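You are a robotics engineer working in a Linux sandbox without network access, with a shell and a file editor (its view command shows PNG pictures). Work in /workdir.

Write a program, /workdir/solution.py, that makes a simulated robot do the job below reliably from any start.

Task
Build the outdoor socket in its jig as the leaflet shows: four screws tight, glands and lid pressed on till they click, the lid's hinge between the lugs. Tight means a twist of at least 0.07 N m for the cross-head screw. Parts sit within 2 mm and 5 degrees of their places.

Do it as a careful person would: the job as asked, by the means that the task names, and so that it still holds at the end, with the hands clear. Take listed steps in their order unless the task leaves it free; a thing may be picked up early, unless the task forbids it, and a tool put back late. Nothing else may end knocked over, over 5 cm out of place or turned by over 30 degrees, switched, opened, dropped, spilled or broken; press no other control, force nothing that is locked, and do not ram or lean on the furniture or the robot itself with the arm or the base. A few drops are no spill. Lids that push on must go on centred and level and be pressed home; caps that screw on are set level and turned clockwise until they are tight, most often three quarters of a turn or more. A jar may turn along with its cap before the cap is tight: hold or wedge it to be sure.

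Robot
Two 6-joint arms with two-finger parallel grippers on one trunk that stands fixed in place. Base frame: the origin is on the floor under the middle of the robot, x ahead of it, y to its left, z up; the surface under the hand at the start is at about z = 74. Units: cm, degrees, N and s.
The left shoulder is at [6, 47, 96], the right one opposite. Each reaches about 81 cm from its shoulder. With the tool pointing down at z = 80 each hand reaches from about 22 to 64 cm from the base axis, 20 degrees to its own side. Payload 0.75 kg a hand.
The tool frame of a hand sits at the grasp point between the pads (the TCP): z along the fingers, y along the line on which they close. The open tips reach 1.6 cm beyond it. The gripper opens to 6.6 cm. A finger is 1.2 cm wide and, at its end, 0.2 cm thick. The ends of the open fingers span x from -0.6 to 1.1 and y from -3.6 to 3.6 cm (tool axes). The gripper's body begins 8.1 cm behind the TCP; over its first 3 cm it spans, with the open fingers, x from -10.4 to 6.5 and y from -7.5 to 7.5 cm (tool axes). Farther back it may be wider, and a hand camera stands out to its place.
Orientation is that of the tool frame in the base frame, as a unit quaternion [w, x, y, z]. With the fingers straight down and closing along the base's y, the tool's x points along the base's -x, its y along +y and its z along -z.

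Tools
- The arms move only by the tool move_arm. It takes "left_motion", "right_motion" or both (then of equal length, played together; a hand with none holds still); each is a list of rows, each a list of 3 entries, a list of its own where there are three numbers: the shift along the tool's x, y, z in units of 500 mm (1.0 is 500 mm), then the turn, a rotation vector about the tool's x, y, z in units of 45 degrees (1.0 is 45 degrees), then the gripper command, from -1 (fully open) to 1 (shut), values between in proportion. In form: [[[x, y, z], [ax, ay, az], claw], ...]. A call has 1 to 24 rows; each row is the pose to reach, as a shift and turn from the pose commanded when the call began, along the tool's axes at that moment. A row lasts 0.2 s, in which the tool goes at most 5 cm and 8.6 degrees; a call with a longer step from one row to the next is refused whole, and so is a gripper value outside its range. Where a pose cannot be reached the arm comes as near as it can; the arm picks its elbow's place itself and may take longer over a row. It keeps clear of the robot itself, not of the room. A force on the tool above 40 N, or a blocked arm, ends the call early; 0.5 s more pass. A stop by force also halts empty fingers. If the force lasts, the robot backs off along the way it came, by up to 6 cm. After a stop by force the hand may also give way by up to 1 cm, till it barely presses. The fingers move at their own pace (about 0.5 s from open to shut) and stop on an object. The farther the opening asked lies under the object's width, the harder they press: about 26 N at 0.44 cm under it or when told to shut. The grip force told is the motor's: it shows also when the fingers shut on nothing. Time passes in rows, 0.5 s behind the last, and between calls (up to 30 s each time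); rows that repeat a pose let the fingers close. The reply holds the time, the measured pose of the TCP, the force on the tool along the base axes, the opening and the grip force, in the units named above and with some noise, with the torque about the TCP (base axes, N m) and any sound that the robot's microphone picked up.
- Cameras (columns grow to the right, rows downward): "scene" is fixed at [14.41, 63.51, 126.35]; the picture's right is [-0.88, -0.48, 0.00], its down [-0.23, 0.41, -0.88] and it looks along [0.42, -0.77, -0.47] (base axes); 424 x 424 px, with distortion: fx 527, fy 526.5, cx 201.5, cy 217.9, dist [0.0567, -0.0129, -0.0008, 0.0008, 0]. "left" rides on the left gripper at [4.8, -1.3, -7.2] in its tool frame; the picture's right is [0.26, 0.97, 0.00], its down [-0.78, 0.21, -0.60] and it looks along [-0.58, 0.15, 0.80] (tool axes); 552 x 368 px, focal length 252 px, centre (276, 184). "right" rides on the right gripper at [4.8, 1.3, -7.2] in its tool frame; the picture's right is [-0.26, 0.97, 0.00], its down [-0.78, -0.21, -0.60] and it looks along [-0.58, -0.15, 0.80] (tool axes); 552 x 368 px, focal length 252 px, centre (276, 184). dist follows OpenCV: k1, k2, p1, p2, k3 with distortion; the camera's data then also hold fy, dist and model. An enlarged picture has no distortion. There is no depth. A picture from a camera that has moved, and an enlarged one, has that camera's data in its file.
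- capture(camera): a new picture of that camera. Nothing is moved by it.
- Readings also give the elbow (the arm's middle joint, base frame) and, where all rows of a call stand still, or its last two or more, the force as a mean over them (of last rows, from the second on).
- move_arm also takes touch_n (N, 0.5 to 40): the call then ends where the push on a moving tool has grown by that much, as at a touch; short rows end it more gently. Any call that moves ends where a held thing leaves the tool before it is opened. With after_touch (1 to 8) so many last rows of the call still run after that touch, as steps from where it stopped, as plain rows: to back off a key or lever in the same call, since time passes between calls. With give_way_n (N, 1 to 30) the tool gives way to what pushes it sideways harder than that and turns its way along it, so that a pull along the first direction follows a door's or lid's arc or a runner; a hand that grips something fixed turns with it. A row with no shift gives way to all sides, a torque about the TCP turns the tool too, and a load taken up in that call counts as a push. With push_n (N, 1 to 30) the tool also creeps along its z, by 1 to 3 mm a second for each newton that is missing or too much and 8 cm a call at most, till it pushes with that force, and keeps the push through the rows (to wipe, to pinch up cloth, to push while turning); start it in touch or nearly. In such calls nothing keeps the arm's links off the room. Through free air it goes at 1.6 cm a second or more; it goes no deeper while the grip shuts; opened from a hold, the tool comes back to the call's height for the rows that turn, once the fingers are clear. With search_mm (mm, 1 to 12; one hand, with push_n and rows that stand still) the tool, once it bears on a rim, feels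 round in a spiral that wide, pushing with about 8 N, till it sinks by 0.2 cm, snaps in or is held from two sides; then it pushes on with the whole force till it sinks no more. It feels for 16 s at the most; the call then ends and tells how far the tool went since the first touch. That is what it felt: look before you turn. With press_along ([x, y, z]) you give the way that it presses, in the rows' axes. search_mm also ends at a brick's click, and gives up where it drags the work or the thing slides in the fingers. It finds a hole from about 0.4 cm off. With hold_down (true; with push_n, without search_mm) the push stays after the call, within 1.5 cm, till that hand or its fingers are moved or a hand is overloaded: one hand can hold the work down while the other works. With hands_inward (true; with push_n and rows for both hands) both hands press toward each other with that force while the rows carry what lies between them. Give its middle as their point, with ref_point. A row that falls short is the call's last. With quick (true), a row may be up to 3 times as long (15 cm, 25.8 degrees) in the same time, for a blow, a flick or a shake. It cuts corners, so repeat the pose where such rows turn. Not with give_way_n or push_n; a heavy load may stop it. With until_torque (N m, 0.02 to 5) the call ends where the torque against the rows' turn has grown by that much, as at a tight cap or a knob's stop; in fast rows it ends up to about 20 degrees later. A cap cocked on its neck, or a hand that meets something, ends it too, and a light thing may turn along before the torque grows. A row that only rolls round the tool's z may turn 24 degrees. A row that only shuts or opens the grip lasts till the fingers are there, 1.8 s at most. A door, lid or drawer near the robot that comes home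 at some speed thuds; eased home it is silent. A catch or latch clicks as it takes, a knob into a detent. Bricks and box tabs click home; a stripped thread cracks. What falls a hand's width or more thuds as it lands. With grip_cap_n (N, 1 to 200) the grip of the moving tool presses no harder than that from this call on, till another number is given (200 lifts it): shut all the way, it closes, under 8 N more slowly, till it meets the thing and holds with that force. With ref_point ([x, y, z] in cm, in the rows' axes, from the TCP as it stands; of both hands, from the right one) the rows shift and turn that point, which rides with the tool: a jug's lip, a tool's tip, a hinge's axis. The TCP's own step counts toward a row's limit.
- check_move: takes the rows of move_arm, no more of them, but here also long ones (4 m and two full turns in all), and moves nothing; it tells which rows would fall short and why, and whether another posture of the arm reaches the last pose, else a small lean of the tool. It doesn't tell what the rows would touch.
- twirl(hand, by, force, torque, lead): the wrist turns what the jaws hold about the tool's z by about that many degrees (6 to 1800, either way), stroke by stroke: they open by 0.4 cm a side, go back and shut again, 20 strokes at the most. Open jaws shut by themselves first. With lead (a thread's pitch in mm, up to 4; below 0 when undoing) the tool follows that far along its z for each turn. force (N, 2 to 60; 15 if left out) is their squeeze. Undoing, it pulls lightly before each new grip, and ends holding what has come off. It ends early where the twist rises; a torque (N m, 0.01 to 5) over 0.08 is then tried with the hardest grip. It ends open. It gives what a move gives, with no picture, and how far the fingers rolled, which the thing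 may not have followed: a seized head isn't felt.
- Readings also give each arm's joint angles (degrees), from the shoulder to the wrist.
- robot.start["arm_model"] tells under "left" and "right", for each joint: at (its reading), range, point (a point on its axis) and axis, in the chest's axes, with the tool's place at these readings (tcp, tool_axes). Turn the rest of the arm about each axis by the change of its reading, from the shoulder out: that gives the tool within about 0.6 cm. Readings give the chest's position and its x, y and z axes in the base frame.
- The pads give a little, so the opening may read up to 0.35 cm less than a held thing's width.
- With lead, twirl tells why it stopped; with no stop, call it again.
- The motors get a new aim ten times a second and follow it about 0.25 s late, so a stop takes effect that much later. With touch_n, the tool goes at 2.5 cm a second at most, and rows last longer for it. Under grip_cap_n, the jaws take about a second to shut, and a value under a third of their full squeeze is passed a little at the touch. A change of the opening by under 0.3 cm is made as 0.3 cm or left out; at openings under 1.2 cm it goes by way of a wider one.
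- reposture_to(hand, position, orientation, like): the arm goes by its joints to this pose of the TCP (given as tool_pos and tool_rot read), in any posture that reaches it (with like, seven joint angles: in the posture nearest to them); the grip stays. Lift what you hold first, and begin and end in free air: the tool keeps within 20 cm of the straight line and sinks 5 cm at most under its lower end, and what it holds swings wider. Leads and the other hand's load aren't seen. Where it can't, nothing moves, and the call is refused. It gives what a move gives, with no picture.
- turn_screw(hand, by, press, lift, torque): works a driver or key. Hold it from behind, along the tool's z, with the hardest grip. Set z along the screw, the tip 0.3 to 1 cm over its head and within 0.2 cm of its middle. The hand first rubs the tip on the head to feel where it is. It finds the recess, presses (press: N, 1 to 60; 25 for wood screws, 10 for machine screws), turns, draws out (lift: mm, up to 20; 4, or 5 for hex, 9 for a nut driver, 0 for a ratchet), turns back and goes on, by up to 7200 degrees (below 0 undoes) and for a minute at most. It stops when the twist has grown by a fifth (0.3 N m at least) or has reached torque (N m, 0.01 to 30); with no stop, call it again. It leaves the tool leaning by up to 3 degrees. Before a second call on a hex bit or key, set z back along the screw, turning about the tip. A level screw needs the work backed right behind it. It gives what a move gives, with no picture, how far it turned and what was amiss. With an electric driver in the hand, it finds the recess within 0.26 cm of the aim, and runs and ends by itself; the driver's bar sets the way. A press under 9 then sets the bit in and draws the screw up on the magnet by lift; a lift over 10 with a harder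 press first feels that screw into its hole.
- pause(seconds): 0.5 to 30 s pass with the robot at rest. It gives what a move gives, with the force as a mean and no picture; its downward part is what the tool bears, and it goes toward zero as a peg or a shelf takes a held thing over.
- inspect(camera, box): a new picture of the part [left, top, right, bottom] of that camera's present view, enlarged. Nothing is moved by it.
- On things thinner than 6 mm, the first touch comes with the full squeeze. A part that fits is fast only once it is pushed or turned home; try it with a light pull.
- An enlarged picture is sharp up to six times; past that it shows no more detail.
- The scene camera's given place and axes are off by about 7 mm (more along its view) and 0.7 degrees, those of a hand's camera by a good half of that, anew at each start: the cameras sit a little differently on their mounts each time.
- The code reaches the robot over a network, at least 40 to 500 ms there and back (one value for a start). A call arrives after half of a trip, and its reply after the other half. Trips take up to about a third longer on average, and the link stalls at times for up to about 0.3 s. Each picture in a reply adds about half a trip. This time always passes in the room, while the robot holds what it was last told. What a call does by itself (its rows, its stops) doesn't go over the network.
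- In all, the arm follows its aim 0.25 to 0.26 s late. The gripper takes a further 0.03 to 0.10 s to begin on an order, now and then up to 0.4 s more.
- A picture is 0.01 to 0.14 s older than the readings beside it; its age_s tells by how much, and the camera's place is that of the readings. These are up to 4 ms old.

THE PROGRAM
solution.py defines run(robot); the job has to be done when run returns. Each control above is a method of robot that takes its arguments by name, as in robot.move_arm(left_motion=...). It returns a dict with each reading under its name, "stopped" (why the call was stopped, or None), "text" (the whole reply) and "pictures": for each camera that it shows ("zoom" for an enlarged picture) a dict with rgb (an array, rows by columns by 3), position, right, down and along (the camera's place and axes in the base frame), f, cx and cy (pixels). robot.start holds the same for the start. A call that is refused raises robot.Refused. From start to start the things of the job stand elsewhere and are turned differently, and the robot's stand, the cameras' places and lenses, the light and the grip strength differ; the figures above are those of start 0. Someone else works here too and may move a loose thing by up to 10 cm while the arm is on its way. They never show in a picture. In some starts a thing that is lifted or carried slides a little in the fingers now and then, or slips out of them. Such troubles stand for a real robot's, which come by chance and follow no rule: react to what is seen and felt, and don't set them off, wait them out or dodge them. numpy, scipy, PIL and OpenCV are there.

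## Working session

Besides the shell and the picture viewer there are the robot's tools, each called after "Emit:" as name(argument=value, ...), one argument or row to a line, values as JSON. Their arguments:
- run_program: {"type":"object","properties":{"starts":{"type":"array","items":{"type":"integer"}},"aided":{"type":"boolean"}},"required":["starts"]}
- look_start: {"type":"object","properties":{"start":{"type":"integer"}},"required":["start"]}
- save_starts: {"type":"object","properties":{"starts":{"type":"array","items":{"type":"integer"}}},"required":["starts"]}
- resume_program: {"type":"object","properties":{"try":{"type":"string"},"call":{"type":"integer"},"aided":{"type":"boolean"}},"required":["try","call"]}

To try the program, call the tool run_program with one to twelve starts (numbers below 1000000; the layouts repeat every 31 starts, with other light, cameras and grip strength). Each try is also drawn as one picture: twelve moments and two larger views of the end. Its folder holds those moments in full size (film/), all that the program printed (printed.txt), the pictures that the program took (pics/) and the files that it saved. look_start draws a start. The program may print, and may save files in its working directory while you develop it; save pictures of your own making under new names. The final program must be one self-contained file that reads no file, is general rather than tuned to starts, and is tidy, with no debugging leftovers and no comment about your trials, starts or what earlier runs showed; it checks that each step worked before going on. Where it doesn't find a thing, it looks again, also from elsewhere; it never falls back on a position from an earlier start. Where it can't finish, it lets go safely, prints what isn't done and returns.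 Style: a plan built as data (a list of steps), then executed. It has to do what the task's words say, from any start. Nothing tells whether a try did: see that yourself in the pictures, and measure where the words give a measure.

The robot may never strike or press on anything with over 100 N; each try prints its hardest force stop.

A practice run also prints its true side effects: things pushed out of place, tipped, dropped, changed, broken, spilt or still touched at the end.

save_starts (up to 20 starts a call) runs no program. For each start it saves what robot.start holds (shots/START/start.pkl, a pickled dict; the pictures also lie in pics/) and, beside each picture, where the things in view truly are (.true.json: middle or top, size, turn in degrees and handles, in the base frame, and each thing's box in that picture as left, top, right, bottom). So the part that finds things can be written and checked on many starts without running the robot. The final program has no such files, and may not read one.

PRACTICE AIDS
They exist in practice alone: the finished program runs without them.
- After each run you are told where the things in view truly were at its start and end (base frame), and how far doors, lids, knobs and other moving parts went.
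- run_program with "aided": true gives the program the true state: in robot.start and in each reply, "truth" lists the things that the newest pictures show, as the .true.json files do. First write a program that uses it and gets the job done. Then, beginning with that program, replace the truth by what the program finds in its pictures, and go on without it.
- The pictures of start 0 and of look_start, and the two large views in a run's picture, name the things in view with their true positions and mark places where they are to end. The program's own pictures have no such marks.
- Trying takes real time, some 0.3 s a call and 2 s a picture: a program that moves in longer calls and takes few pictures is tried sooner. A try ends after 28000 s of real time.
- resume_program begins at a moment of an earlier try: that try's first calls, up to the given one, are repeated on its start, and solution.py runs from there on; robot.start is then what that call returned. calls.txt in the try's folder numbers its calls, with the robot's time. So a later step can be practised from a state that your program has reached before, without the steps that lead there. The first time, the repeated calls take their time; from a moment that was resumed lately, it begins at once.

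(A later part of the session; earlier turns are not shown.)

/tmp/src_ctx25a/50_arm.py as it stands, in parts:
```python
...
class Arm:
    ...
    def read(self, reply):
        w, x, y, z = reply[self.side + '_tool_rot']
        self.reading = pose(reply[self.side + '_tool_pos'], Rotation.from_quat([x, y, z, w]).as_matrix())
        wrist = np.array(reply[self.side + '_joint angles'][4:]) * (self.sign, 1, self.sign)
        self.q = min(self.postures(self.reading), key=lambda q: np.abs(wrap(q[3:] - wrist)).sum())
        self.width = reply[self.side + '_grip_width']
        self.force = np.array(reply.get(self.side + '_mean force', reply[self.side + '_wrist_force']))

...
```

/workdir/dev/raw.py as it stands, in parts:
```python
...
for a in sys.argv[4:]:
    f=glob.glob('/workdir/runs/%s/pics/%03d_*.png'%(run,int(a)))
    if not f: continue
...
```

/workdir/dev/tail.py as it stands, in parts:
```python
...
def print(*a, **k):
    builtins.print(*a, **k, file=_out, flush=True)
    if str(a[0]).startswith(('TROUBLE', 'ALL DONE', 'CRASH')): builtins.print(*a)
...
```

```bash
cd /workdir; awk '$2>1650 && $2<2050' runs/089_start365/calls.txt | awk '{printf "%s:%s:%s ", $1,$2,substr($4,1,1)}'; echo; ls runs/089_start365/pics/*.png | sed 's/.*\///' | sort -n | tail -130 | tr '\n' ' '; cat runs/089_start365/pics/$(ls runs/089_start365/pics | grep json | sort -n | tail -1); cat dev/vv.py
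```

```text
1038:1650.5:m 1039:1650.6:i 1040:1651.4:i 1041:1653.4:m 1042:1653.6:c 1043:1658.6:m 1044:1663.6:m 1045:1663.7:i 1046:1665.8:m 1047:1665.9:i 1048:1667.6:m 1049:1667.6:i 1050:1670.6:m 1051:1673.0:m 1052:1674.7:m 1053:1676.3:m 1054:1681.1:m 1055:1681.2:i 1056:1681.7:c 1057:1684.7:m 1058:1684.8:i 1059:1685.5:i 1060:1685.6:i 1061:1686.0:i 1062:1689.0:m 1063:1691.4:m 1064:1691.5:i 1065:1691.8:i 1066:1694.8:m 1067:1697.4:m 1068:1698.6:m 1069:1699.8:m 1070:1703.4:m 1071:1706.1:m 1072:1708.9:m 1073:1710.5:m 1074:1712.5:m 1075:1715.3:m 1076:1715.4:c 1077:1717.8:m 1078:1717.8:i 1079:1718.7:i 1080:1718.9:i 1081:1719.2:i 1082:1722.5:m 1083:1724.9:m 1084:1725.0:i 1085:1725.2:i 1086:1728.3:m 1087:1730.7:m 1088:1731.9:m 1089:1733.1:m 1090:1736.7:m 1091:1739.5:m 1092:1741.0:m 1093:1743.0:m 1094:1745.8:m 1095:1745.9:c 1096:1748.1:m 1097:1748.2:i 1098:1748.9:i 1099:1749.1:i 1100:1749.4:i 1101:1752.5:m 1102:1755.0:m 1103:1757.4:m 1104:1757.5:i 1105:1757.8:i 1106:1760.9:m 1107:1762.1:m 1108:1763.3:m 1109:1764.5:m 1110:1768.0:m 1111:1770.8:m 1112:1773.6:m 1113:1775.2:m 1114:1777.2:m 1115:1780.0:m 1116:1780.1:c 1117:1782.3:m 1118:1782.3:i 1119:1783.2:i 1120:1783.4:i 1121:1783.7:i 1122:1787.2:m 1123:1787.2:i 1124:1787.5:i 1125:1790.8:m 1126:1793.1:m 1127:1795.5:m 1128:1798.1:m 1129:1800.5:m 1130:1803.1:m 1131:1804.3:m 1132:1805.5:m 1133:1807.9:m 1134:1810.2:m 1135:1812.8:m 1136:1815.2:m 1137:1817.8:m 1138:1819.0:m 1139:1820.3:m 1140:1821.5:m 1141:1822.7:m 1142:1825.3:m 1143:1827.9:m 1144:1830.3:m 1145:1832.8:m 1146:1835.2:m 1147:1836.4:m 1148:1837.6:m 1149:1838.8:m 1150:1840.0:m 1151:1841.2:m 1152:1844.8:m 1153:1847.6:m 1154:1850.4:m 1155:1853.2:m 1156:1856.0:m 1157:1858.7:m 1158:1861.5:m 1159:1864.3:m 1160:1865.9:m 1161:1867.9:m 1162:1870.7:m 1163:1870.8:c 1164:1873.4:m 1165:1873.4:i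 1166:1874.2:i 1167:1874.4:i 1168:1875.1:i 1169:1878.2:m 1170:1880.6:m 1171:1880.7:i 1172:1881.3:i 1173:1884.5:m 1174:1885.7:m 1175:1886.8:m 1176:1888.0:m 1177:1889.2:m 1178:1890.4:m 1179:1891.6:m 1180:1894.4:m 1181:1896.8:m 1182:1899.3:m 1183:1901.9:m 1184:1904.5:m 1185:1907.1:m 1186:1908.3:m 1187:1909.5:m 1188:1910.7:m 1189:1911.8:m 1190:1913.0:m 1191:1915.8:m 1192:1918.2:m 1193:1920.8:m 1194:1923.4:m 1195:1925.8:m 1196:1928.3:m 1197:1929.5:m 1198:1930.7:m 1199:1931.9:m 1200:1933.1:m 1201:1934.3:m 1202:1937.0:m 1203:1939.4:m 1204:1942.0:m 1205:1944.6:m 1206:1947.2:m 1207:1949.8:m 1208:1951.0:m 1209:1952.2:m 1210:1953.3:m 1211:1954.5:m 1212:1955.7:m 1213:1959.3:m 1214:1962.1:m 1215:1964.9:m 1216:1967.7:m 1217:1970.4:m 1218:1973.2:m 1219:1976.0:m 1220:1978.8:m 1221:1980.4:m 1222:1982.3:m 1223:1985.1:m 1224:1985.2:c 1225:1987.8:m 1226:1987.9:i 1227:1988.8:i 1228:1989.0:i 1229:1989.7:i 1230:1992.8:m 1231:1995.2:m 1232:1997.6:m 1233:1997.6:i 1234:1998.3:i 1235:2001.5:m 1236:2003.9:m 1237:2006.5:m 1238:2008.9:m 1239:2010.1:m 1240:2011.2:m 1241:2012.4:m 1242:2013.6:m 1243:2014.8:m 1244:2017.4:m 1245:2019.8:m 1246:2022.2:m 1247:2024.8:m 1248:2027.3:m 1249:2029.9:m 1250:2031.1:m 1251:2032.3:m 1252:2033.5:m 1253:2034.7:m 1254:2035.8:m 1255:2038.6:m 1256:2041.0:m 1257:2043.6:m 1258:2046.0:m 1259:2048.6:m 
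985_zoom.png 986_zoom.png 993_zoom.png 994_zoom.png 1001_zoom.png 1006_zoom.png 1007_zoom.png 1008_scene.png 1013_zoom.png 1014_zoom.png 1016_zoom.png 1021_zoom.png 1025_zoom.png 1026_zoom.png 1027_zoom.png 1028_zoom.png 1035_zoom.png 1036_zoom.png 1043_zoom.png 1044_zoom.png 1052_zoom.png 1056_zoom.png 1057_zoom.png 1058_scene.png 1063_zoom.png 1064_zoom.png 1066_zoom.png 1071_zoom.png 1075_zoom.png 1076_zoom.png 1077_zoom.png 1078_zoom.png 1081_zoom.png 1082_zoom.png 1084_zoom.png 1085_zoom.png 1092_zoom.png 1096_zoom.png 1097_zoom.png 1102_zoom.png 1104_zoom.png 1106_zoom.png 1113_zoom.png 1116_zoom.png 1117_zoom.png 1118_zoom.png 1119_zoom.png 1122_zoom.png 1123_zoom.png 1136_zoom.png 1137_zoom.png 1138_zoom.png 1139_zoom.png 1142_zoom.png 1143_zoom.png 1155_zoom.png 1156_zoom.png 1157_zoom.png 1158_zoom.png 1162_zoom.png 1163_zoom.png 1177_zoom.png 1178_zoom.png 1179_zoom.png 1180_zoom.png 1182_zoom.png 1183_zoom.png 1225_zoom.png 1226_zoom.png 1227_zoom.png 1228_zoom.png 1231_zoom.png 1232_zoom.png 1287_zoom.png 1288_zoom.png 1289_zoom.png 1290_zoom.png 1294_zoom.png 1295_zoom.png 1348_zoom.png 1349_zoom.png 1350_zoom.png 1351_zoom.png 1353_zoom.png 1354_zoom.png 1393_zoom.png 1394_zoom.png 1395_zoom.png 1396_zoom.png 1399_zoom.png 1400_zoom.png 1449_zoom.png 1450_zoom.png 1451_zoom.png 1452_zoom.png 1459_zoom.png 1460_zoom.png 1506_zoom.png 1507_zoom.png 1508_zoom.png 1509_zoom.png 1513_zoom.png 1514_zoom.png 1566_zoom.png 1567_zoom.png 1568_zoom.png 1572_zoom.png 1573_zoom.png 1620_zoom.png 1621_zoom.png 1622_zoom.png 1624_zoom.png 1625_zoom.png 1669_zoom.png 1670_zoom.png 1671_zoom.png 1675_zoom.png 1676_zoom.png 1723_zoom.png 1724_zoom.png 1727_zoom.png 1728_zoom.png 1731_zoom.png 1732_zoom.png 1735_zoom.png 1736_zoom.png 1737_zoom.png 1738_zoom.png 1740_zoom.png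 1741_zoom.png {"position": [50.82, -22.92, 103.01], "right": [-0.0707, -0.9725, -0.2218], "down": [-0.7192, 0.2038, -0.6643], "along": [0.6913, 0.1125, -0.7137], "f": 1497.2, "cx": 14.8, "cy": -510.5, "age_s": 0.04}# usage: vv.py ncol scale RUN:p[r] ...
import sys; sys.path.insert(0,'/workdir/dev')
from lib import *
ims=[]; k=float(sys.argv[2])
for a in sys.argv[3:]:
    run,q=a.split(':'); run=run.replace('_','_start') if 'start' not in run else run
    L=log(run); p=int(q.rstrip('r')); pic=zoom(run,p); im=pic.rgb.copy()
    if not q.endswith('r') and p in L:
        o=ob(run,p); O=Outline(pic,look_of(L[p]),o[1],o[2],4.0)
        if len(O.P):
            u,n,off,w=O.search(pic,o[1],3); g=(w*np.exp(-.5*(off/1.2)**2)).max(1)
            for c,v,sg in zip(u,g,O.signed):
                x,y=np.round(c).astype(int); im[max(y,0):y+2,max(x,0):x+2]=((0,255,0) if sg else (0,255,255)) if v>.3 else ((255,0,0) if sg else (255,0,255))
    if k!=1: im=cv2.resize(im,None,fx=k,fy=k,interpolation=cv2.INTER_AREA if k<1 else cv2.INTER_CUBIC)
    cv2.putText(im,a,(2,12),0,.45,(255,255,0),1); ims.append(im)
save('/tmp/a.png',mont(ims,int(sys.argv[1])))
```

```bash
cd /workdir; cat > dev/pp.py <<'EOF'
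# usage: pp.py RUN ncol scale n n n ...  (picture file numbers)
import sys, cv2, glob, numpy as np
run, ncol, k = sys.argv[1], int(sys.argv[2]), float(sys.argv[3]); ims=[]
for n in sys.argv[4:]:
    f=glob.glob('/workdir/runs/%s/pics/%03d_*.png'%(run,int(n)))[0]; im=cv2.resize(cv2.imread(f),(int(552*k),int(368*k)),interpolation=cv2.INTER_AREA)
    cv2.putText(im,n,(2,12),0,.45,(0,255,255),1); ims.append(im)
while len(ims)%ncol: ims.append(ims[0]*0)
cv2.imwrite('/tmp/a.png',np.vstack([np.hstack(ims[i:i+ncol]) for i in range(0,len(ims),ncol)]))
EOF
python3 dev/pp.py 089_start365 5 0.5 1113 1118 1122 1138 1142 1155 1156 1157 1162 1163 1177 1178 1179 1182 1183 1225 1226 1227 1231 1232
```

```text
(no output)
```

View /tmp/a.png

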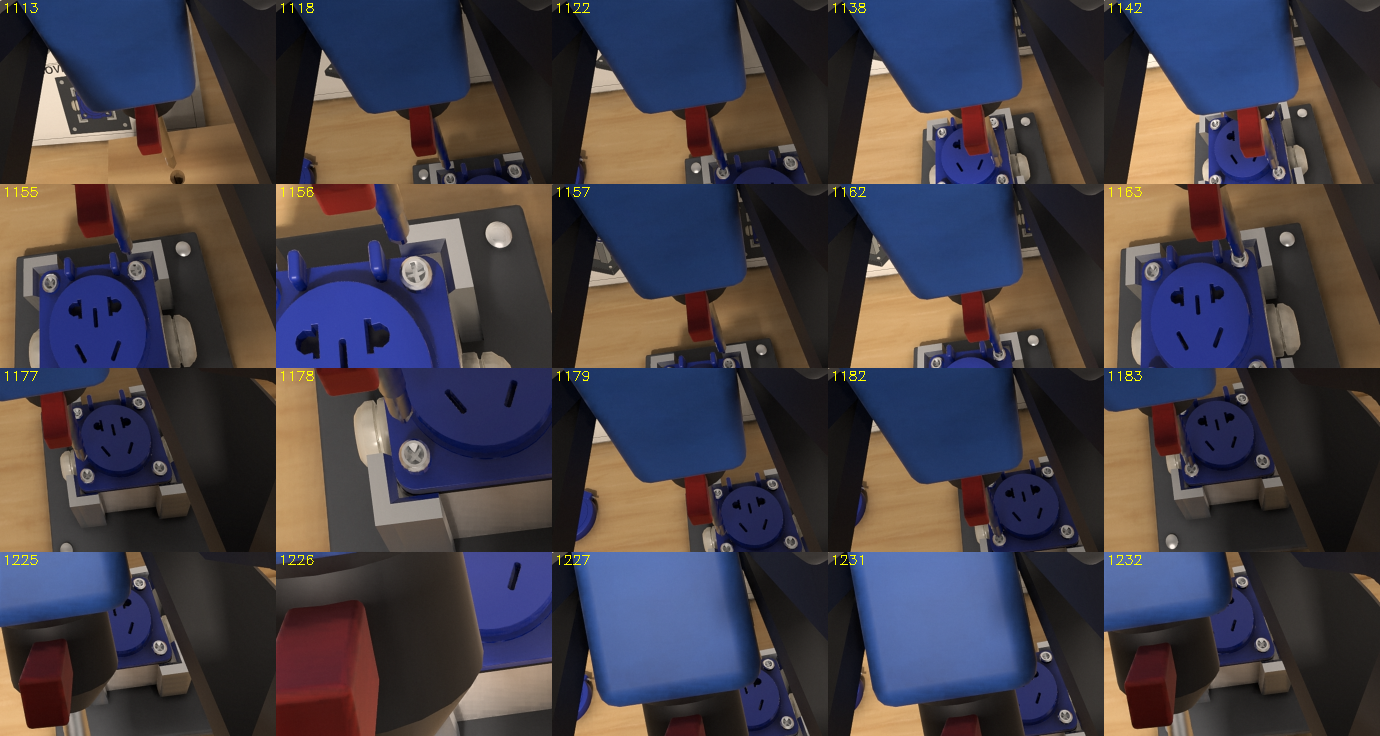

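```bash
cd /workdir; sed -n 1,40p src/50_arm.py; sed -n 196,374p src/50_arm.py
```

```text
# ---------------------------------------------------------------- the arms

class Trouble(Exception):
    """A step did not go as it should."""


class Slipped(Trouble):
    """What the hand held has left it."""


class NoWay(Trouble):
    """An arm cannot get to a place; it has not moved."""


class Missing(Trouble):
    """A thing shows nowhere."""


OPEN = 6.6
TIP = np.array([0.375, 0, 1.6])          # between the fingers' ends, in the tool's frame
TOOL_AXES = np.array([[0.0, 0, 1], [0, 1, 0], [-1, 0, 0]])
# Joints: heading, upper arm's pitch, elbow's bend, forearm's roll, wrist's pitch, wrist's roll.
JOINT_LOW = np.array([-170, -175, 5, -175, -100, -175.0])
JOINT_HIGH = np.array([170, -9.2, 140, 175, 121, 175.0])
MARGINS = np.array([1, 1, 3, 2, 1, 2])                       # how much room to its limits each needs
EASY = np.array([0, -60, 60, 0, 60, 0.0])
FRICTION = np.array([0.35, 0.72, 0.5, 0.15, 0.2, 0.25])      # half of each joint's dead band
SAG = np.array([0, 0.65, -0.25, 0, 0.35, 0])                 # where each rests, from its aim
STIFFNESS = np.array([125.0, 440, 390, 100, 200, 60])        # N cm per degree
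# How far the readings may be off: for each joint, for the shoulder's place, and for what is left over at the tool.
ERRORS = np.array([0.7, 0.6, 0.6, 2.0, 1.6, 2.5, 0.6, 0.6, 0.2, 0.06, 0.06, 0.06, 0.25, 0.25, 0.25])


def about(axis, angle):
    c, s = math.cos(math.radians(angle)), math.sin(math.radians(angle))
    return np.array([[[1, 0, 0], [0, c, -s], [0, s, c]], [[c, 0, s], [0, 1, 0], [-s, 0, c]],
                     [[c, -s, 0], [s, c, 0], [0, 0, 1]]][axis])


        Gives the thing's likeliest pose; None if the two differ by more than `limit` times their variance.
        """
        before, P = self.errors, self.covariance
        for _ in range(3):
            H = self.slopes(self.T @ seen, self.q)
            miss = untwist(inv(self.T @ seen) @ known) + H @ (self.errors - before)
            weight = inv(H @ P @ H.T + noise + loose)
            self.errors = before + P @ H.T @ weight @ miss
        print('    chi %.1f' % (miss @ weight @ miss), miss.round(2), np.sqrt(np.diag(noise)).round(2), self.errors[:9].round(1))  # DEV
        if miss @ weight @ miss > limit:
            self.errors = before
            return None
        self.covariance = P - P @ H.T @ weight @ H @ P
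        return known @ twist(-loose @ weight @ miss)

    # ---- moves

    def rows(self, aims):
        start = inv(self.links(self.aim)[0])
        steps = [untwist(start @ self.links(q)[0]) for q in aims]
        for last, d in zip(steps, steps[1:]):
            d[3:] = min(d[3:], d[3:] - 360 * unit(d[3:]), key=lambda turn: norm(turn - last[3:]))
        return {self.side + '_motion': [[(d[:3] / 50).tolist(), (d[3:] / 45).tolist(), float(self.claw)]
                                        for d in steps]}

    def allowed(self, path):
        """Whether the robot lets the arm along a path.  It is asked most closely where the wrist is nearly straight."""
        length = np.cumsum([1 + 40 / (abs(q[4]) + 4) for q in path])
        marks = np.unique(np.searchsorted(length, np.linspace(0, length[-1], 25)[1:]))
        return 'short' not in self.robot.check_move(**self.rows([path[k] for k in marks]))['text']

    def send(self, aims, rest=1, **options):
        """Has the motors run through these joint angles.  Tells why they stopped early, if so."""
        path = [self.aim]
        for q in aims:
            for pieces in itertools.count(1):
                piece = [path[-1] + (q - path[-1]) * k / pieces for k in range(pieces + 1)]
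                tools = [self.links(p)[0] for p in piece]
                steps = np.array([untwist(inv(a) @ b) for a, b in zip(tools, tools[1:])])
                if norm(steps[:, :3], axis=1).max() < 4.5 and norm(steps[:, 3:], axis=1).max() < 8:
                    break
            path += piece[1:]
        path = path[1:] + path[-1:] * rest
        for part in np.array_split(path, (len(path) + 23) // 24):
            reply = self.robot.move_arm(**self.rows(part), **options)
            self.read(reply)
            self.aim = part[-1].copy()
            self.heard += reply['text']
            if reply['stopped']:
                self.aim = self.q.copy()
            if self.held and self.width < max(self.grasped - 0.6, self.grasped / 2):
                lost, self.held = self.held, None
                lost.T = self.T @ self.grip
                lost.lose(fallen=True)
                raise Slipped('the %s slipped out of the fingers' % lost.name)
            if reply['stopped']:
                return reply['stopped']
            if 'out of reach' in reply['text']:
                self.reset()
                raise Trouble('the %s arm fell short of a pose' % self.side)
        return None

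    def reset(self):
        """Makes the pose that is commanded the one that is read."""
        x, y, z, w = Rotation.from_matrix(self.reading[:3, :3]).as_quat()
        self.aim = self.q.copy()
        with contextlib.suppress(self.robot.Refused):
            self.read(self.robot.reposture_to(hand=self.side, position=self.reading[:3, 3].tolist(),
                                              orientation=[w, x, y, z]))

    def follow(self, path, learn=0.6, rest=1, **options):
        """Runs the joints along a path, each aimed ahead by its friction and its sag."""
        start, last, aims = self.q, self.q, []
        way = np.where(np.abs(path[-1] - start) > 0.05, np.sign(path[-1] - start), 0)
        for k, q in enumerate(path):
            moving = np.abs(q - last) > 0.25
            way = np.where(moving, np.sign(q - last), way)
            last = np.where(moving, q, last)
            aims += [p + way * FRICTION - self.sag for p in ([start, q] if k == 0 else [q])]
        stopped = self.send(aims, rest, **options)
        if not stopped:
            moved = np.abs(np.array(path) - start).max(0) > 0.3
            self.sag += learn * np.clip(self.q - path[-1], -1.5, 1.5) * moved
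        self.way = way
        return stopped

    def go(self, T, step=1.0, **options):
        """Goes straight to a pose; more slowly where a load makes the arm trail so far that it counts as blocked."""
        for slowness in (1, 2, 4):
            stopped = self.follow(self.line(T, step / slowness), **options)
            if not stopped:
                return
            if 'blocked' not in stopped:
                break
        raise Trouble('the %s arm was stopped: %s' % (self.side, stopped))

    def settle(self, T, way=-Z, point=TIP, within=0.08, depth=0.2, tries=6):
        """Comes to rest at T with every joint last turned as it will turn when going on along `way`.

        Tells whether a point of the tool got to `within` of its place across that way, and to `depth` along it.
        """
        q = self.line(T)[-1]
        back = self.line(pose(-way * 0.7) @ T, q=q)[-1] - q
        back = np.where(back < 0, -1, 1) * np.maximum(np.abs(back), 0.4)
        sag, forces = self.sag.copy(), []
        for attempt in range(tries):
            lead = self.line(self.tool(q + back))
            stopped = self.follow(lead + [q + back * k for k in (1, 0.65, 0.35, 0.15, 0)],
                                  learn=max(0.8 / (1 + attempt / 2), 0.3), rest=2)
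            forces.append(self.force)
            if attempt > 1: print('   bearing', attempt, (forces[-1] - forces[0]).round(1), self.off(T, point).round(2), (self.sag - sag).round(2))  # DEV
            if stopped or norm(forces[-1] - forces[0]) > 22:
                self.sag = sag
                self.follow([q + back], learn=0)
                raise Trouble('the %s hand has met something' % self.side)
            if self.near(T, way, point, within, depth):
                return True
        return False

    def near(self, T, way, point, within, depth):
        off = self.off(T, point)
        return norm(np.cross(off, way)) < within and abs(off @ way) < depth

    def adopt(self, T, way, point):
        """Takes the place where the hand rests as its aim, so that it goes on straight.  Gives T moved across to it."""
        self.sag = self.q + self.way * FRICTION - self.aim
        return pose(-way * (self.off(T, point) @ way)) @ self.T

    def feel(self, T, way, beyond, point=TIP, force=3.0, step=0.2):
        """Steps along `way` to T and `beyond` till it meets that force.  Gives how far short of T it is."""
        short, free = -self.off(T, point) @ way, self.force
        for left in np.arange(short - step, -beyond - step, -step):
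            q = self.line(pose(-way * left) @ T)[-1]
            self.way = np.where(np.abs(q - self.q) > 0.5, np.sign(q - self.q), self.way)
            stopped = self.send([q + self.way * FRICTION - self.sag], rest=2)
            short = -self.off(T, point) @ way
            print('   feel left %.2f short %.2f' % (left, short), self.off(T, point).round(2), (self.force - free).round(1))  # DEV
            if stopped or (free - self.force) @ way > force or short - left > 0.6 + force / 12:
                break
        return short

    def wriggle(self, T, way, point, strokes, depth, tries=1):
        """Bears on toward T, beyond what the tool touches, to one side after another.

        With several `tries` for a stroke, each is aimed farther by what friction has held the tool back.
        Tells whether it got to `depth` of T.
        """
        lag = np.zeros(3)
        for stroke in strokes:
            for _ in range(tries):
                aim = pose(stroke + lag) @ T
                if self.solve(aim) is not None:
                    self.go(aim, learn=0, rest=2)
                off = self.off(T, point)
                print('   wriggle', np.round(stroke, 2), lag.round(2), off.round(2), self.force.round(1))  # DEV
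                if -off @ way < depth:
                    return True
                miss = np.cross(way, np.cross(stroke - off, way))
                if tries > 1 and norm(miss) > 0.08:
                    lag = np.clip(lag + np.clip(miss, -0.25, 0.25), -0.8, 0.8)
                else:
                    break
            lag = lag / 2
        return False

    def push(self, forces, point=TIP, T=None, rest=3):
        """Exerts these forces in turn at a point of the tool, which stays at T or where it is."""
        q = self.q if T is None else self.line(T)[-1]
        loads = [self.give(q, force, point) for force in forces]
        return self.send([q - self.sag + d + np.clip(2 * d, -0.7 * FRICTION, 0.7 * FRICTION) for d in loads], rest)

    def jaws(self, opening, squeeze=200):
        """Sets the opening; 0 shuts the fingers with at most that force."""
        self.claw = float(np.clip(1 - 2 * opening / OPEN, -1, 1))
        for _ in range(4):
            before = self.width
            self.send([self.aim], rest=4, grip_cap_n=squeeze)
            if abs(self.width - opening) < 0.15 or abs(self.width - before) < 0.05:
                break
```

```bash
cd /workdir; sed -n 75,144p src/83_driver.py; grep -c "   drive" runs/08[0-6]_*/dev.txt | awk -F: '$2>4'; grep -h "did not run in" runs/07[5-9]_*/dev.txt runs/08*/dev.txt | sort | uniq -c; grep -l "did not run in" runs/07[5-9]_*/dev.txt runs/08*/dev.txt
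```

```text
    @staticmethod
    def behind(part, way):
        """Where the bit comes down to push a part that way."""
        points = apply(part.T, part.shape.points)
        tip = part.middle + way * (((points - part.middle) @ way).min() - 0.8)
        return np.r_[tip[:2], part.heights.min() + min(np.ptp(part.heights) / 5, 0.35)]

    def slides(self, part, shift, margin):
        """Whether the bit gets behind a part to push it by that shift, and it soon has a margin to all things."""
        obstacles = self.placed(part)
        points = [apply(pose(shift * k) @ part.T, part.spots) + Z * 0.3 for k in np.linspace(0, 1, 10)]
        gaps = [self.room(np.c_[p, np.zeros(len(p))], obstacles, False) for p in points]
        bit = self.behind(part, unit(shift)) + np.outer(np.arange(0.5, 9, 0.5), Z)
        return (all(gap > min(gaps[0] - 0.05 + 0.15 * k * margin, max(margin, 0.25)) for k, gap in enumerate(gaps)) and
                self.room(np.c_[bit, np.zeros(len(bit))], obstacles) > 0.35)

    def clearing(self, arm, part):
        """The nearest place where a hand gets at a part from many sides, and to which it can slide straight."""
        def reached(shift):
            tips = [self.behind(part, unit(shift)) + shift * k for k in (0, 1, 0.5)]
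            return all(self.stance(arm, tip, unit(shift) * 2, tilts=RAKE_TILTS)[1] > 0.3 for tip in tips)

        def sides(shift):
            T = flat(*(part.middle + shift)[:2], TABLE + min(np.ptp(part.heights) * 0.8, 3.6))
            return len({heading for heading, grip in probes for arm in self.arms
                        if self.risk(arm, part, grip, T, obstacles) < 1.8})

        obstacles, raised = self.placed(part), part.heights.min() > TABLE + 0.5
        probes = [(heading, grip) for heading in range(-90, 91, 15)
                  for grip in grips(0, OPEN, 0, (heading,), (22, 36, 48))]
        for margin, enough in ((0.25 if raised else 1.0, 5), (0, 5), (0, 1)):
            for shift in (np.r_[way, 0] * far for far in range(3, 28, 2) for way in ring(1, 24)):
                if self.slides(part, shift, margin) and sides(shift) >= enough and reached(shift):
                    return part.middle + shift
        part.lose()
        raise Trouble('there is no room to move the %s to' % part.name)

    def rake(self, part):
        """Pushes a part along with the driver's bit, stroke by stroke, to where a hand reaches it."""
        def stroke():
            way = (goal - part.middle) * (1, 1, 0)
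            return self.behind(part, unit(way)), unit(way) * min(norm(way) + 1, 4.2)

        arm = self.holder(self.driver) or self.take_driver(18)
        goal, part.fallen, part.askew = self.clearing(arm, part), True, True
        for _ in range(20):
            if norm((goal - part.middle)[:2]) < 1.5:
                return
            if not self.slides(part, (goal - part.middle) * (1, 1, 0), 0):
                goal = self.clearing(arm, part)
            T, comfort = self.stance(arm, *stroke(), tilts=RAKE_TILTS)
            if comfort < -0.2:
                raise Trouble('the driver does not get behind the ' + part.name)
            self.travel(arm, pose(Z * 3) @ T @ inv(arm.grip), T @ inv(arm.grip), margin=1.0)
            self.regard(arm)
            before = part.middle
            if not self.locate(arm, part, 1.0, 16) and self.in_view(arm, part, arm.T) > 0.7:
                part.lose()
                raise Trouble('the %s does not show' % part.name)
            goal = goal + part.middle - before
            tip, shift = stroke()
            tool = pose(tip, T) @ inv(arm.grip)
            for step in (Z * 3, Z * 0, shift, shift * 0.85, shift * 0.85 + Z * 3):
                arm.go(pose(step) @ tool, step=0.4)
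            part.T = pose(shift * 0.6) @ part.T
            if part.heights.min() > TABLE + 0.5 or not self.locate(arm, part, 2.0, 56):
                part.lose()
                self.search([part])
                if self.plan(part):
                    return
runs/086_start343/dev.txt:5
      1 TROUBLE in 13 drive screw 1 tight : screw 1 did not run in tight
      2 TROUBLE in 14 drive screw 4 tight : screw 4 did not run in tight
      1 TROUBLE in 16 drive screw 3 tight : screw 3 did not run in tight
runs/077_start273/dev.txt
runs/077_start275/dev.txt
runs/077_start276/dev.txt
runs/086_start343/dev.txt
```

```bash
cd /workdir; awk '/^STEP 13/{p=1} /^STEP 17/{p=0} p' runs/086_start343/dev.txt | grep -n "STEP\|feel\|settle\|bearing\|drive\|line up\|TROUB\|click\|screw" | cut -c1-150 | awk '/STEP 14/{p=1} /STEP 15/{p=0} p' | head -70; grep "TROUBLE in 1[3-6]" runs/086_start343/dev.txt; python3 - <<'EOF'
import glob,re,collections
import numpy as np
# stats of drive steps: number of feel rounds and final offsets
rows=[]
for f in sorted(glob.glob('/workdir/runs/0[78]*_start*/dev.txt')):
    if int(f.split('/')[3][:3])<78: continue
    t=open(f).read()
    for m in re.finditer(r'STEP (1[3-6]) [^\n]*\n(.*?)(?=STEP |\Z)',t,re.S):
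        body=m.group(2); i=body.rfind('line up'); 
        b=body[i:]; rounds=len(re.findall(r'\] settle',b)); be=len(re.findall('bearing',b))
        d=re.findall(r'   drive \[(.*?)\] \[(.*?)\]',b)
        fl=re.findall(r'feel left (\S+) short (\S+) \[(.*?)\] \[(.*?)\]',b)
        if d and fl: rows.append((f.split('/')[3],int(m.group(1)),rounds,be,np.array(d[-1][0].split(),float),float(fl[-1][1]),np.array(fl[-1][2].split(),float)))
print(len(rows), collections.Counter((r[1],r[2]) for r in rows))
D=np.array([r[4] for r in rows]); print('final off',np.percentile(D,[0,5,50,95,100],axis=0).round(2))
print('last short',np.percentile([r[5] for r in rows],[0,5,25,50,75,95,100]).round(2))
for r in rows:
    if r[2]>=3 or r[3]>3: print(r)
EOF
```

```text
82:STEP 14 drive screw 4 tight
85:  [863 p223] r sees screw 4 0.72 n92 reach 0.4 d [ 0.   -0.01  0.02] [-0.2  0.  -0. ]
86:  [864 p224] r sees electric driver 0.93 n419 reach 0.2 d [0.02 0.   0.02] [ 0.  -0.1 -0.2]
89:  line up [ 0.16 -0.22  1.49] [ 0.  -0.1 -0.4]
90:   bearing 2 [ 0.3  1.2 -0.1] [0.04 0.16 0.1 ] [-0.07 -0.4   0.01  0.25  0.   -0.27]
91:   bearing 3 [-0.   0.5  0.3] [-0.03  0.07  0.06] [-0.05 -0.41 -0.05  0.27 -0.04 -0.39]
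92:[869] settle (array([-0.02,  0.12,  0.06]), array([-0.17,  0.04,  0.17]))
93:  [870 p226] r sees electric driver 0.92 n424 reach 0.2 d [-0.01 -0.01 -0.02] [-0.  0.  0.]
96:  line up [-0.02  0.03  0.04] [-0.2  0.1  0.2]
97:   bearing 2 [-0.1  0.4  0.8] [0.08 0.19 0.11] [ 0.05 -0.19  0.35 -0.15 -0.03  0.13]
98:   bearing 3 [0.3 0.8 0.3] [ 0.14 -0.02  0.02] [ 0.05 -0.18  0.35 -0.22 -0.05  0.18]
99:   bearing 4 [ 0.5  0.8 -0.2] [0.03 0.06 0.18] [ 0.06 -0.21  0.31 -0.19 -0.02  0.15]
100:   bearing 5 [0.6 0.5 0.8] [0.19 0.2  0.11] [ 0.04 -0.17  0.31 -0.32 -0.02  0.25]
101:[877] settle (array([0.08, 0.12, 0.11]), array([ 0.24, -0.35,  0.16]))
102:   feel left -0.19 short 0.00 [0.18 0.17 0.  ] [-0.6  0.5  0.5]
103:   feel left -0.39 short 0.00 [0.22 0.15 0.  ] [-0.8 -0.   1.6]
104:   bearing 2 [ 0.2 -0.3 -0.9] [0.02 0.08 0.1 ] [ 0.05  0.22  0.    0.1   0.11 -0.07]
105:   bearing 3 [ 0.6 -0.4 -0.7] [ 0.07 -0.09  0.02] [ 0.04  0.26 -0.07  0.16  0.16 -0.18]
106:   bearing 4 [ 1.1  0.8 -0.3] [0.33 0.1  0.25] [-0.06  0.24 -0.07  0.06  0.05 -0.18]
107:   bearing 5 [ 0.8  0.1 -0.7] [0.06 0.03 0.08] [-0.07  0.21 -0.06  0.05  0.08 -0.06]
108:[885] settle (array([ 0.03, -0.1 ,  0.08]), array([ 0.38, -0.11, -0.18]))
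109:   feel left -0.22 short -0.14 [ 0.07 -0.05 -0.14] [-0.2 -0.7  0.3]
110:   feel left -0.42 short -0.16 [ 0.07 -0.04 -0.16] [-1.5 -0.4  1.4]
111:   feel left -0.62 short -0.18 [ 0.11 -0.   -0.18] [-1.2 -0.2  2.2]
112:  [891]  heard: click
113:   drive [-0.07  0.07 -0.74] [-0.55 -0.4  10.5 ]
TROUBLE in 13 drive screw 1 tight : screw 1 did not run in tight
232 Counter({(15, 1): 56, (13, 1): 55, (16, 1): 55, (14, 1): 53, (14, 2): 3, (13, 2): 3, (16, 2): 3, (14, 3): 1, (15, 4): 1, (14, 4): 1, (15, 3): 1})
final off [[-0.26 -0.17 -0.95]
 [-0.19 -0.1  -0.86]
 [-0.06 -0.02 -0.79]
 [ 0.06  0.06 -0.73]
 [ 0.13  0.09 -0.58]]
last short [-0.45 -0.37 -0.3  -0.26 -0.23 -0.18 -0.08]
('079_start291', 15, 1, 4, array([-0.04, -0.09, -0.87]), -0.31, array([ 0.06,  0.01, -0.31]))
('079_start292', 13, 1, 4, array([-0.01, -0.08, -0.8 ]), -0.36, array([ 0.05, -0.11, -0.36]))
('079_start293', 14, 3, 7, array([-0.06, -0.05, -0.62]), -0.17, array([ 0.11, -0.01, -0.17]))
('079_start294', 15, 4, 8, array([ 0.07, -0.08, -0.65]), -0.13, array([ 0.1 , -0.08, -0.13]))
('079_start295', 13, 1, 4, array([-0.03, -0.05, -0.88]), -0.31, array([ 0.07, -0.01, -0.31]))
('079_start295', 14, 1, 4, array([-0.11, -0.05, -0.79]), -0.37, array([ 0.07, -0.02, -0.37]))
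('079_start299', 13, 2, 5, array([-0.01, -0.03, -0.77]), -0.22, array([ 0.12,  0.01, -0.22]))
('079_start301', 15, 1, 4, array([-0.02,  0.01, -0.81]), -0.27, array([ 0.1 , -0.03, -0.27]))
('079_start302', 16, 1, 4, array([-0.02,  0.01, -0.8 ]), -0.35, array([ 0.03, -0.03, -0.35]))
('080_start303', 13, 1, 4, array([-0.07, -0.04, -0.89]), -0.45, array([ 0.1 , -0.05, -0.45]))
('080_start308', 13, 1, 4, array([ 0.05,  0.07, -0.95]), -0.25, array([ 0.09, -0.24, -0.25]))
('080_start308', 16, 1, 4, array([-0.05, -0.06, -0.81]), -0.32, array([-0.04, -0.12, -0.32]))
('080_start313', 16, 1, 4, array([-0.08,  0.01, -0.86]), -0.25, array([-0.  , -0.14, -0.25]))
('082_start315', 14, 1, 4, array([-0.07, -0.04, -0.77]), -0.23, array([ 0.03,  0.02, -0.23]))
('082_start317', 14, 1, 4, array([-0.14, -0.06, -0.79]), -0.23, array([ 0.11, -0.07, -0.23]))
('082_start317', 16, 1, 4, array([ 0.03,  0.05, -0.81]), -0.29, array([ 0.06,  0.02, -0.29]))
('082_start318', 15, 1, 4, array([-0.08, -0.04, -0.79]), -0.21, array([ 0.02, -0.1 , -0.21]))
('082_start323', 13, 1, 4, array([-0.07, -0.01, -0.84]), -0.41, array([ 0.1 ,  0.09, -0.41]))
('082_start323', 16, 1, 4, array([-0.07, -0.  , -0.82]), -0.26, array([ 0.11, -0.11, -0.26]))
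('086_start332', 14, 4, 12, array([ 0.03, -0.06, -0.58]), -0.08, array([ 0.15, -0.08, -0.08]))
('086_start335', 13, 2, 4, array([ 0.03, -0.09, -0.8 ]), -0.28, array([ 0.12, -0.01, -0.28]))
('086_start339', 13, 1, 4, array([-0.15, -0.06, -0.81]), -0.22, array([ 0.13,  0.02, -0.22]))
('086_start339', 15, 3, 11, array([-0.1 ,  0.02, -0.85]), -0.33, array([ 0.06, -0.04, -0.33]))
('086_start341', 16, 1, 4, array([-0.14, -0.05, -0.83]), -0.32, array([ 0.14, -0.01, -0.32]))
('086_start343', 14, 2, 8, array([-0.07,  0.07, -0.74]), -0.18, array([ 0.11, -0.  , -0.18]))
('086_start343', 16, 2, 4, array([-0.05,  0.02, -0.73]), -0.17, array([ 0.16, -0.1 , -0.17]))
```

```bash
cd /workdir; awk '/^STEP 13/{p=1} /^STEP 14/{p=0} p' runs/086_start343/dev.txt | grep  "STEP\|feel\|settle\|bearing\|drive\|line up\|TROUB\|click\|screw" | cut -c1-130 | tail -42; for r in 077_start273 077_start275 077_start276; do echo $r; grep -B14 -A7 "did not run in" runs/$r/dev.txt | grep "feel\|drive\|click\|TROUB" | cut -c1-130; done
```

```text
   feel left -0.41 short -0.22 [ 0.29  0.02 -0.22] [-0.6 -0.2  1.8]
   bearing 2 [ 0.5 -0.3  0.6] [-0.02 -0.09 -0.07] [-0.2  -0.06 -0.01  0.   -0.06 -0.18]
   bearing 3 [-0.5  0.1  0.3] [-0.32  0.12 -0.1 ] [-0.1  -0.08  0.08  0.02  0.01 -0.12]
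   bearing 4 [-0.5  0.5  1.6] [-0.03  0.32  0.05] [-0.02  0.01 -0.06 -0.01  0.07 -0.1 ]
   bearing 5 [-0.5 -0.   2.7] [-0.03  0.12  0.04] [-0.02  0.03 -0.07 -0.1   0.08 -0.09]
[805] settle (array([-0.11,  0.17,  0.05]), array([-0.16, -0.25,  0.27]))
   feel left -0.26 short -0.05 [ 0.03  0.15 -0.05] [-0.   1.   0.6]
   feel left -0.46 short -0.22 [ 0.21 -0.02 -0.22] [ 0.2  0.3 -0.2]
   feel left -0.66 short -0.26 [ 0.22  0.02 -0.26] [ 0.3  0.1 -0.4]
   feel left -0.86 short -0.26 [ 0.23 -0.   -0.26] [-1.1 -0.6  0.7]
   feel left -1.06 short -0.25 [ 0.3   0.   -0.25] [-1.5 -0.6  1.6]
   bearing 2 [0.1 0.2 0.5] [-0.09 -0.16 -0.12] [ 0.08  0.12  0.19 -0.08 -0.13  0.11]
   bearing 3 [-0.4 -2.5 -0.2] [ 0.24 -0.18  0.07] [-0.    0.07  0.31 -0.22 -0.13  0.3 ]
   bearing 4 [ 0.7 -1.9 -2.2] [-0.   -0.15  0.08] [-0.04 -0.    0.33 -0.11 -0.14  0.25]
   bearing 5 [ 0.8 -1.6 -1.7] [ 0.12 -0.1   0.11] [-0.08 -0.03  0.34 -0.13 -0.14  0.23]
[816] settle (array([ 0.09, -0.1 ,  0.11]), array([-0.02, -0.09, -0.07]))
   feel left -0.19 short 0.00 [ 0.18 -0.07  0.  ] [-0.6  0.2  1. ]
   feel left -0.39 short 0.01 [ 0.25 -0.1   0.01] [-0.8 -0.4  2.2]
   bearing 2 [ 1.  -0.3 -0.3] [ 0.05 -0.1   0.05] [-0.04  0.02 -0.06  0.19  0.04 -0.19]
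   bearing 3 [-0.6 -0.7  0.6] [-0.01  0.01 -0.05] [-0.03  0.06 -0.06  0.23  0.12 -0.15]
[822] settle (array([-0.01, -0.03, -0.05]), array([ 0.13, -0.  , -0.24]))
   feel left -0.35 short -0.16 [ 0.    0.04 -0.16] [-0.4 -0.2  0.6]
   feel left -0.55 short -0.17 [ 0.09  0.04 -0.17] [0.3 0.6 1.1]
   feel left -0.75 short -0.18 [ 0.11  0.07 -0.18] [-0.4  0.3  2.1]
   drive [-0.11  0.29 -0.88] [ 0.54  0.   11.  ]
TROUBLE in 13 drive screw 1 tight : screw 1 did not run in tight
  [840 p215] r sees screw 1 0.34 n86 reach 0.4 d [-0.11 -0.09  0.02] [-0.1  0.  -0. ]
  [841 p216] r sees electric driver 0.95 n438 reach 0.2 d [-0.55  0.13 -0.02] [0.4 1.6 0.5]
  line up [-0.96  0.23  1.54] [0.7 2.  0.6]
[843] settle (array([ 0.03, -0.09, -0.12]), array([-0.08,  0.18, -0.05]))
  [844 p218] r sees electric driver 0.95 n424 reach 0.2 d [-0.08 -0.    0.04] [-0.   0.3  0.2]
  line up [-0.11 -0.18 -0.09] [-0.2  0.5  0.1]
[846] settle (array([ 0.09, -0.06, -0.  ]), array([ 0.04, -0.18, -0.2 ]))
  [847 p220] r sees electric driver 0.96 n420 reach 0.2 d [-0.03 -0.01  0.01] [-0.1  0.1 -0.1]
  line up [ 0.12 -0.05 -0.01] [ 0.  -0.  -0.2]
   bearing 2 [-0.8  1.8  1.5] [-0.36  0.35  0.01] [ 0.15 -0.32 -0.09  0.02 -0.09 -0.05]
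   bearing 3 [-0.5  0.2  0.2] [ 0.1  -0.06 -0.09] [ 0.1  -0.25 -0.19  0.09 -0.09 -0.11]
   bearing 4 [-0.4  0.3  0.3] [ 0.03  0.02 -0.14] [ 0.09 -0.22 -0.14  0.   -0.14 -0.04]
[853] settle (array([ 0.01,  0.04, -0.14]), array([-0.06, -0.03,  0.2 ]))
   feel left -0.44 short -0.24 [ 0.12  0.01 -0.24] [-2.1 -1.1  2. ]
  [856]  heard: click
   drive [-0.02 -0.01 -0.73] [ 0.84  0.8  10.05]
077_start273
  [916 p244] r sees electric driver 0.93 n491 reach 0.2 d [-0.07 -0.02  0.01] [-0.1  0.2  0.1]
  [922 p246] r sees electric driver 0.92 n494 reach 0.2 d [-0.03 -0.    0.01] [-0.   0.1 -0. ]
   feel left -0.24 short -0.04 [-0.08  0.12 -0.04] [ 0.  -0.3  0.3]
   feel left -0.44 short -0.04 [-0.02  0.13 -0.04] [-0.4 -0.5  1. ]
   feel left -0.64 short -0.05 [ 0.06  0.13 -0.05] [-1.5 -1.4  2.9]
   drive [-0.14  0.26 -0.52] [-0.16  0.35 12.28]
TROUBLE in 14 drive screw 4 tight : screw 4 did not run in tight
  [948 p250] r sees electric driver 0.93 n485 reach 0.2 d [ 0.04 -0.05  0.07] [-0.2 -0.1  0.1]
077_start275
  [829 p232] r sees electric driver 0.90 n464 reach 0.2 d [ 0.03  0.01 -0.01] [ 0.  -0.1 -0.1]
   feel left -0.34 short -0.34 [-0.04  0.2  -0.34] [-0.7 -0.2  1.1]
   feel left -0.54 short -0.34 [-0.03  0.2  -0.34] [-0.9  0.1  1.4]
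   feel left -0.74 short -0.34 [-0.04  0.2  -0.34] [-1.7 -1.   3.4]
   feel left -0.41 short -0.22 [-0.02 -0.06 -0.22] [-1.4 -1.2  2.3]
   drive [ 0.6  -0.83 -0.83] [ 0.96 -1.7  12.79]
TROUBLE in 14 drive screw 4 tight : screw 4 did not run in tight
  [862 p236] r sees electric driver 0.69 n464 reach 0.2 d [-0.46  0.07 -0.21] [ 0.3  2.1 -1.1]
077_start276
  [790 p215] r sees electric driver 0.88 n498 reach 0.2 d [0.27 0.05 0.03] [ 0.2 -1.   0.2]
  [794 p217] r sees electric driver 0.87 n500 reach 0.2 d [ 0.03  0.   -0.01] [ 0.  -0.1 -0. ]
   feel left -0.19 short 0.00 [0.04 0.04 0.  ] [-1.6  0.7  1.5]
  [801]  heard: click
   drive [-0.07 -0.06 -0.52] [ 1.32  0.76 10.51]
TROUBLE in 16 drive screw 3 tight : screw 3 did not run in tight
  [809 p221] r sees electric driver 0.90 n496 reach 0.2 d [ 0.08  0.01 -0.21] [ 0.  -0.3  0.1]
```

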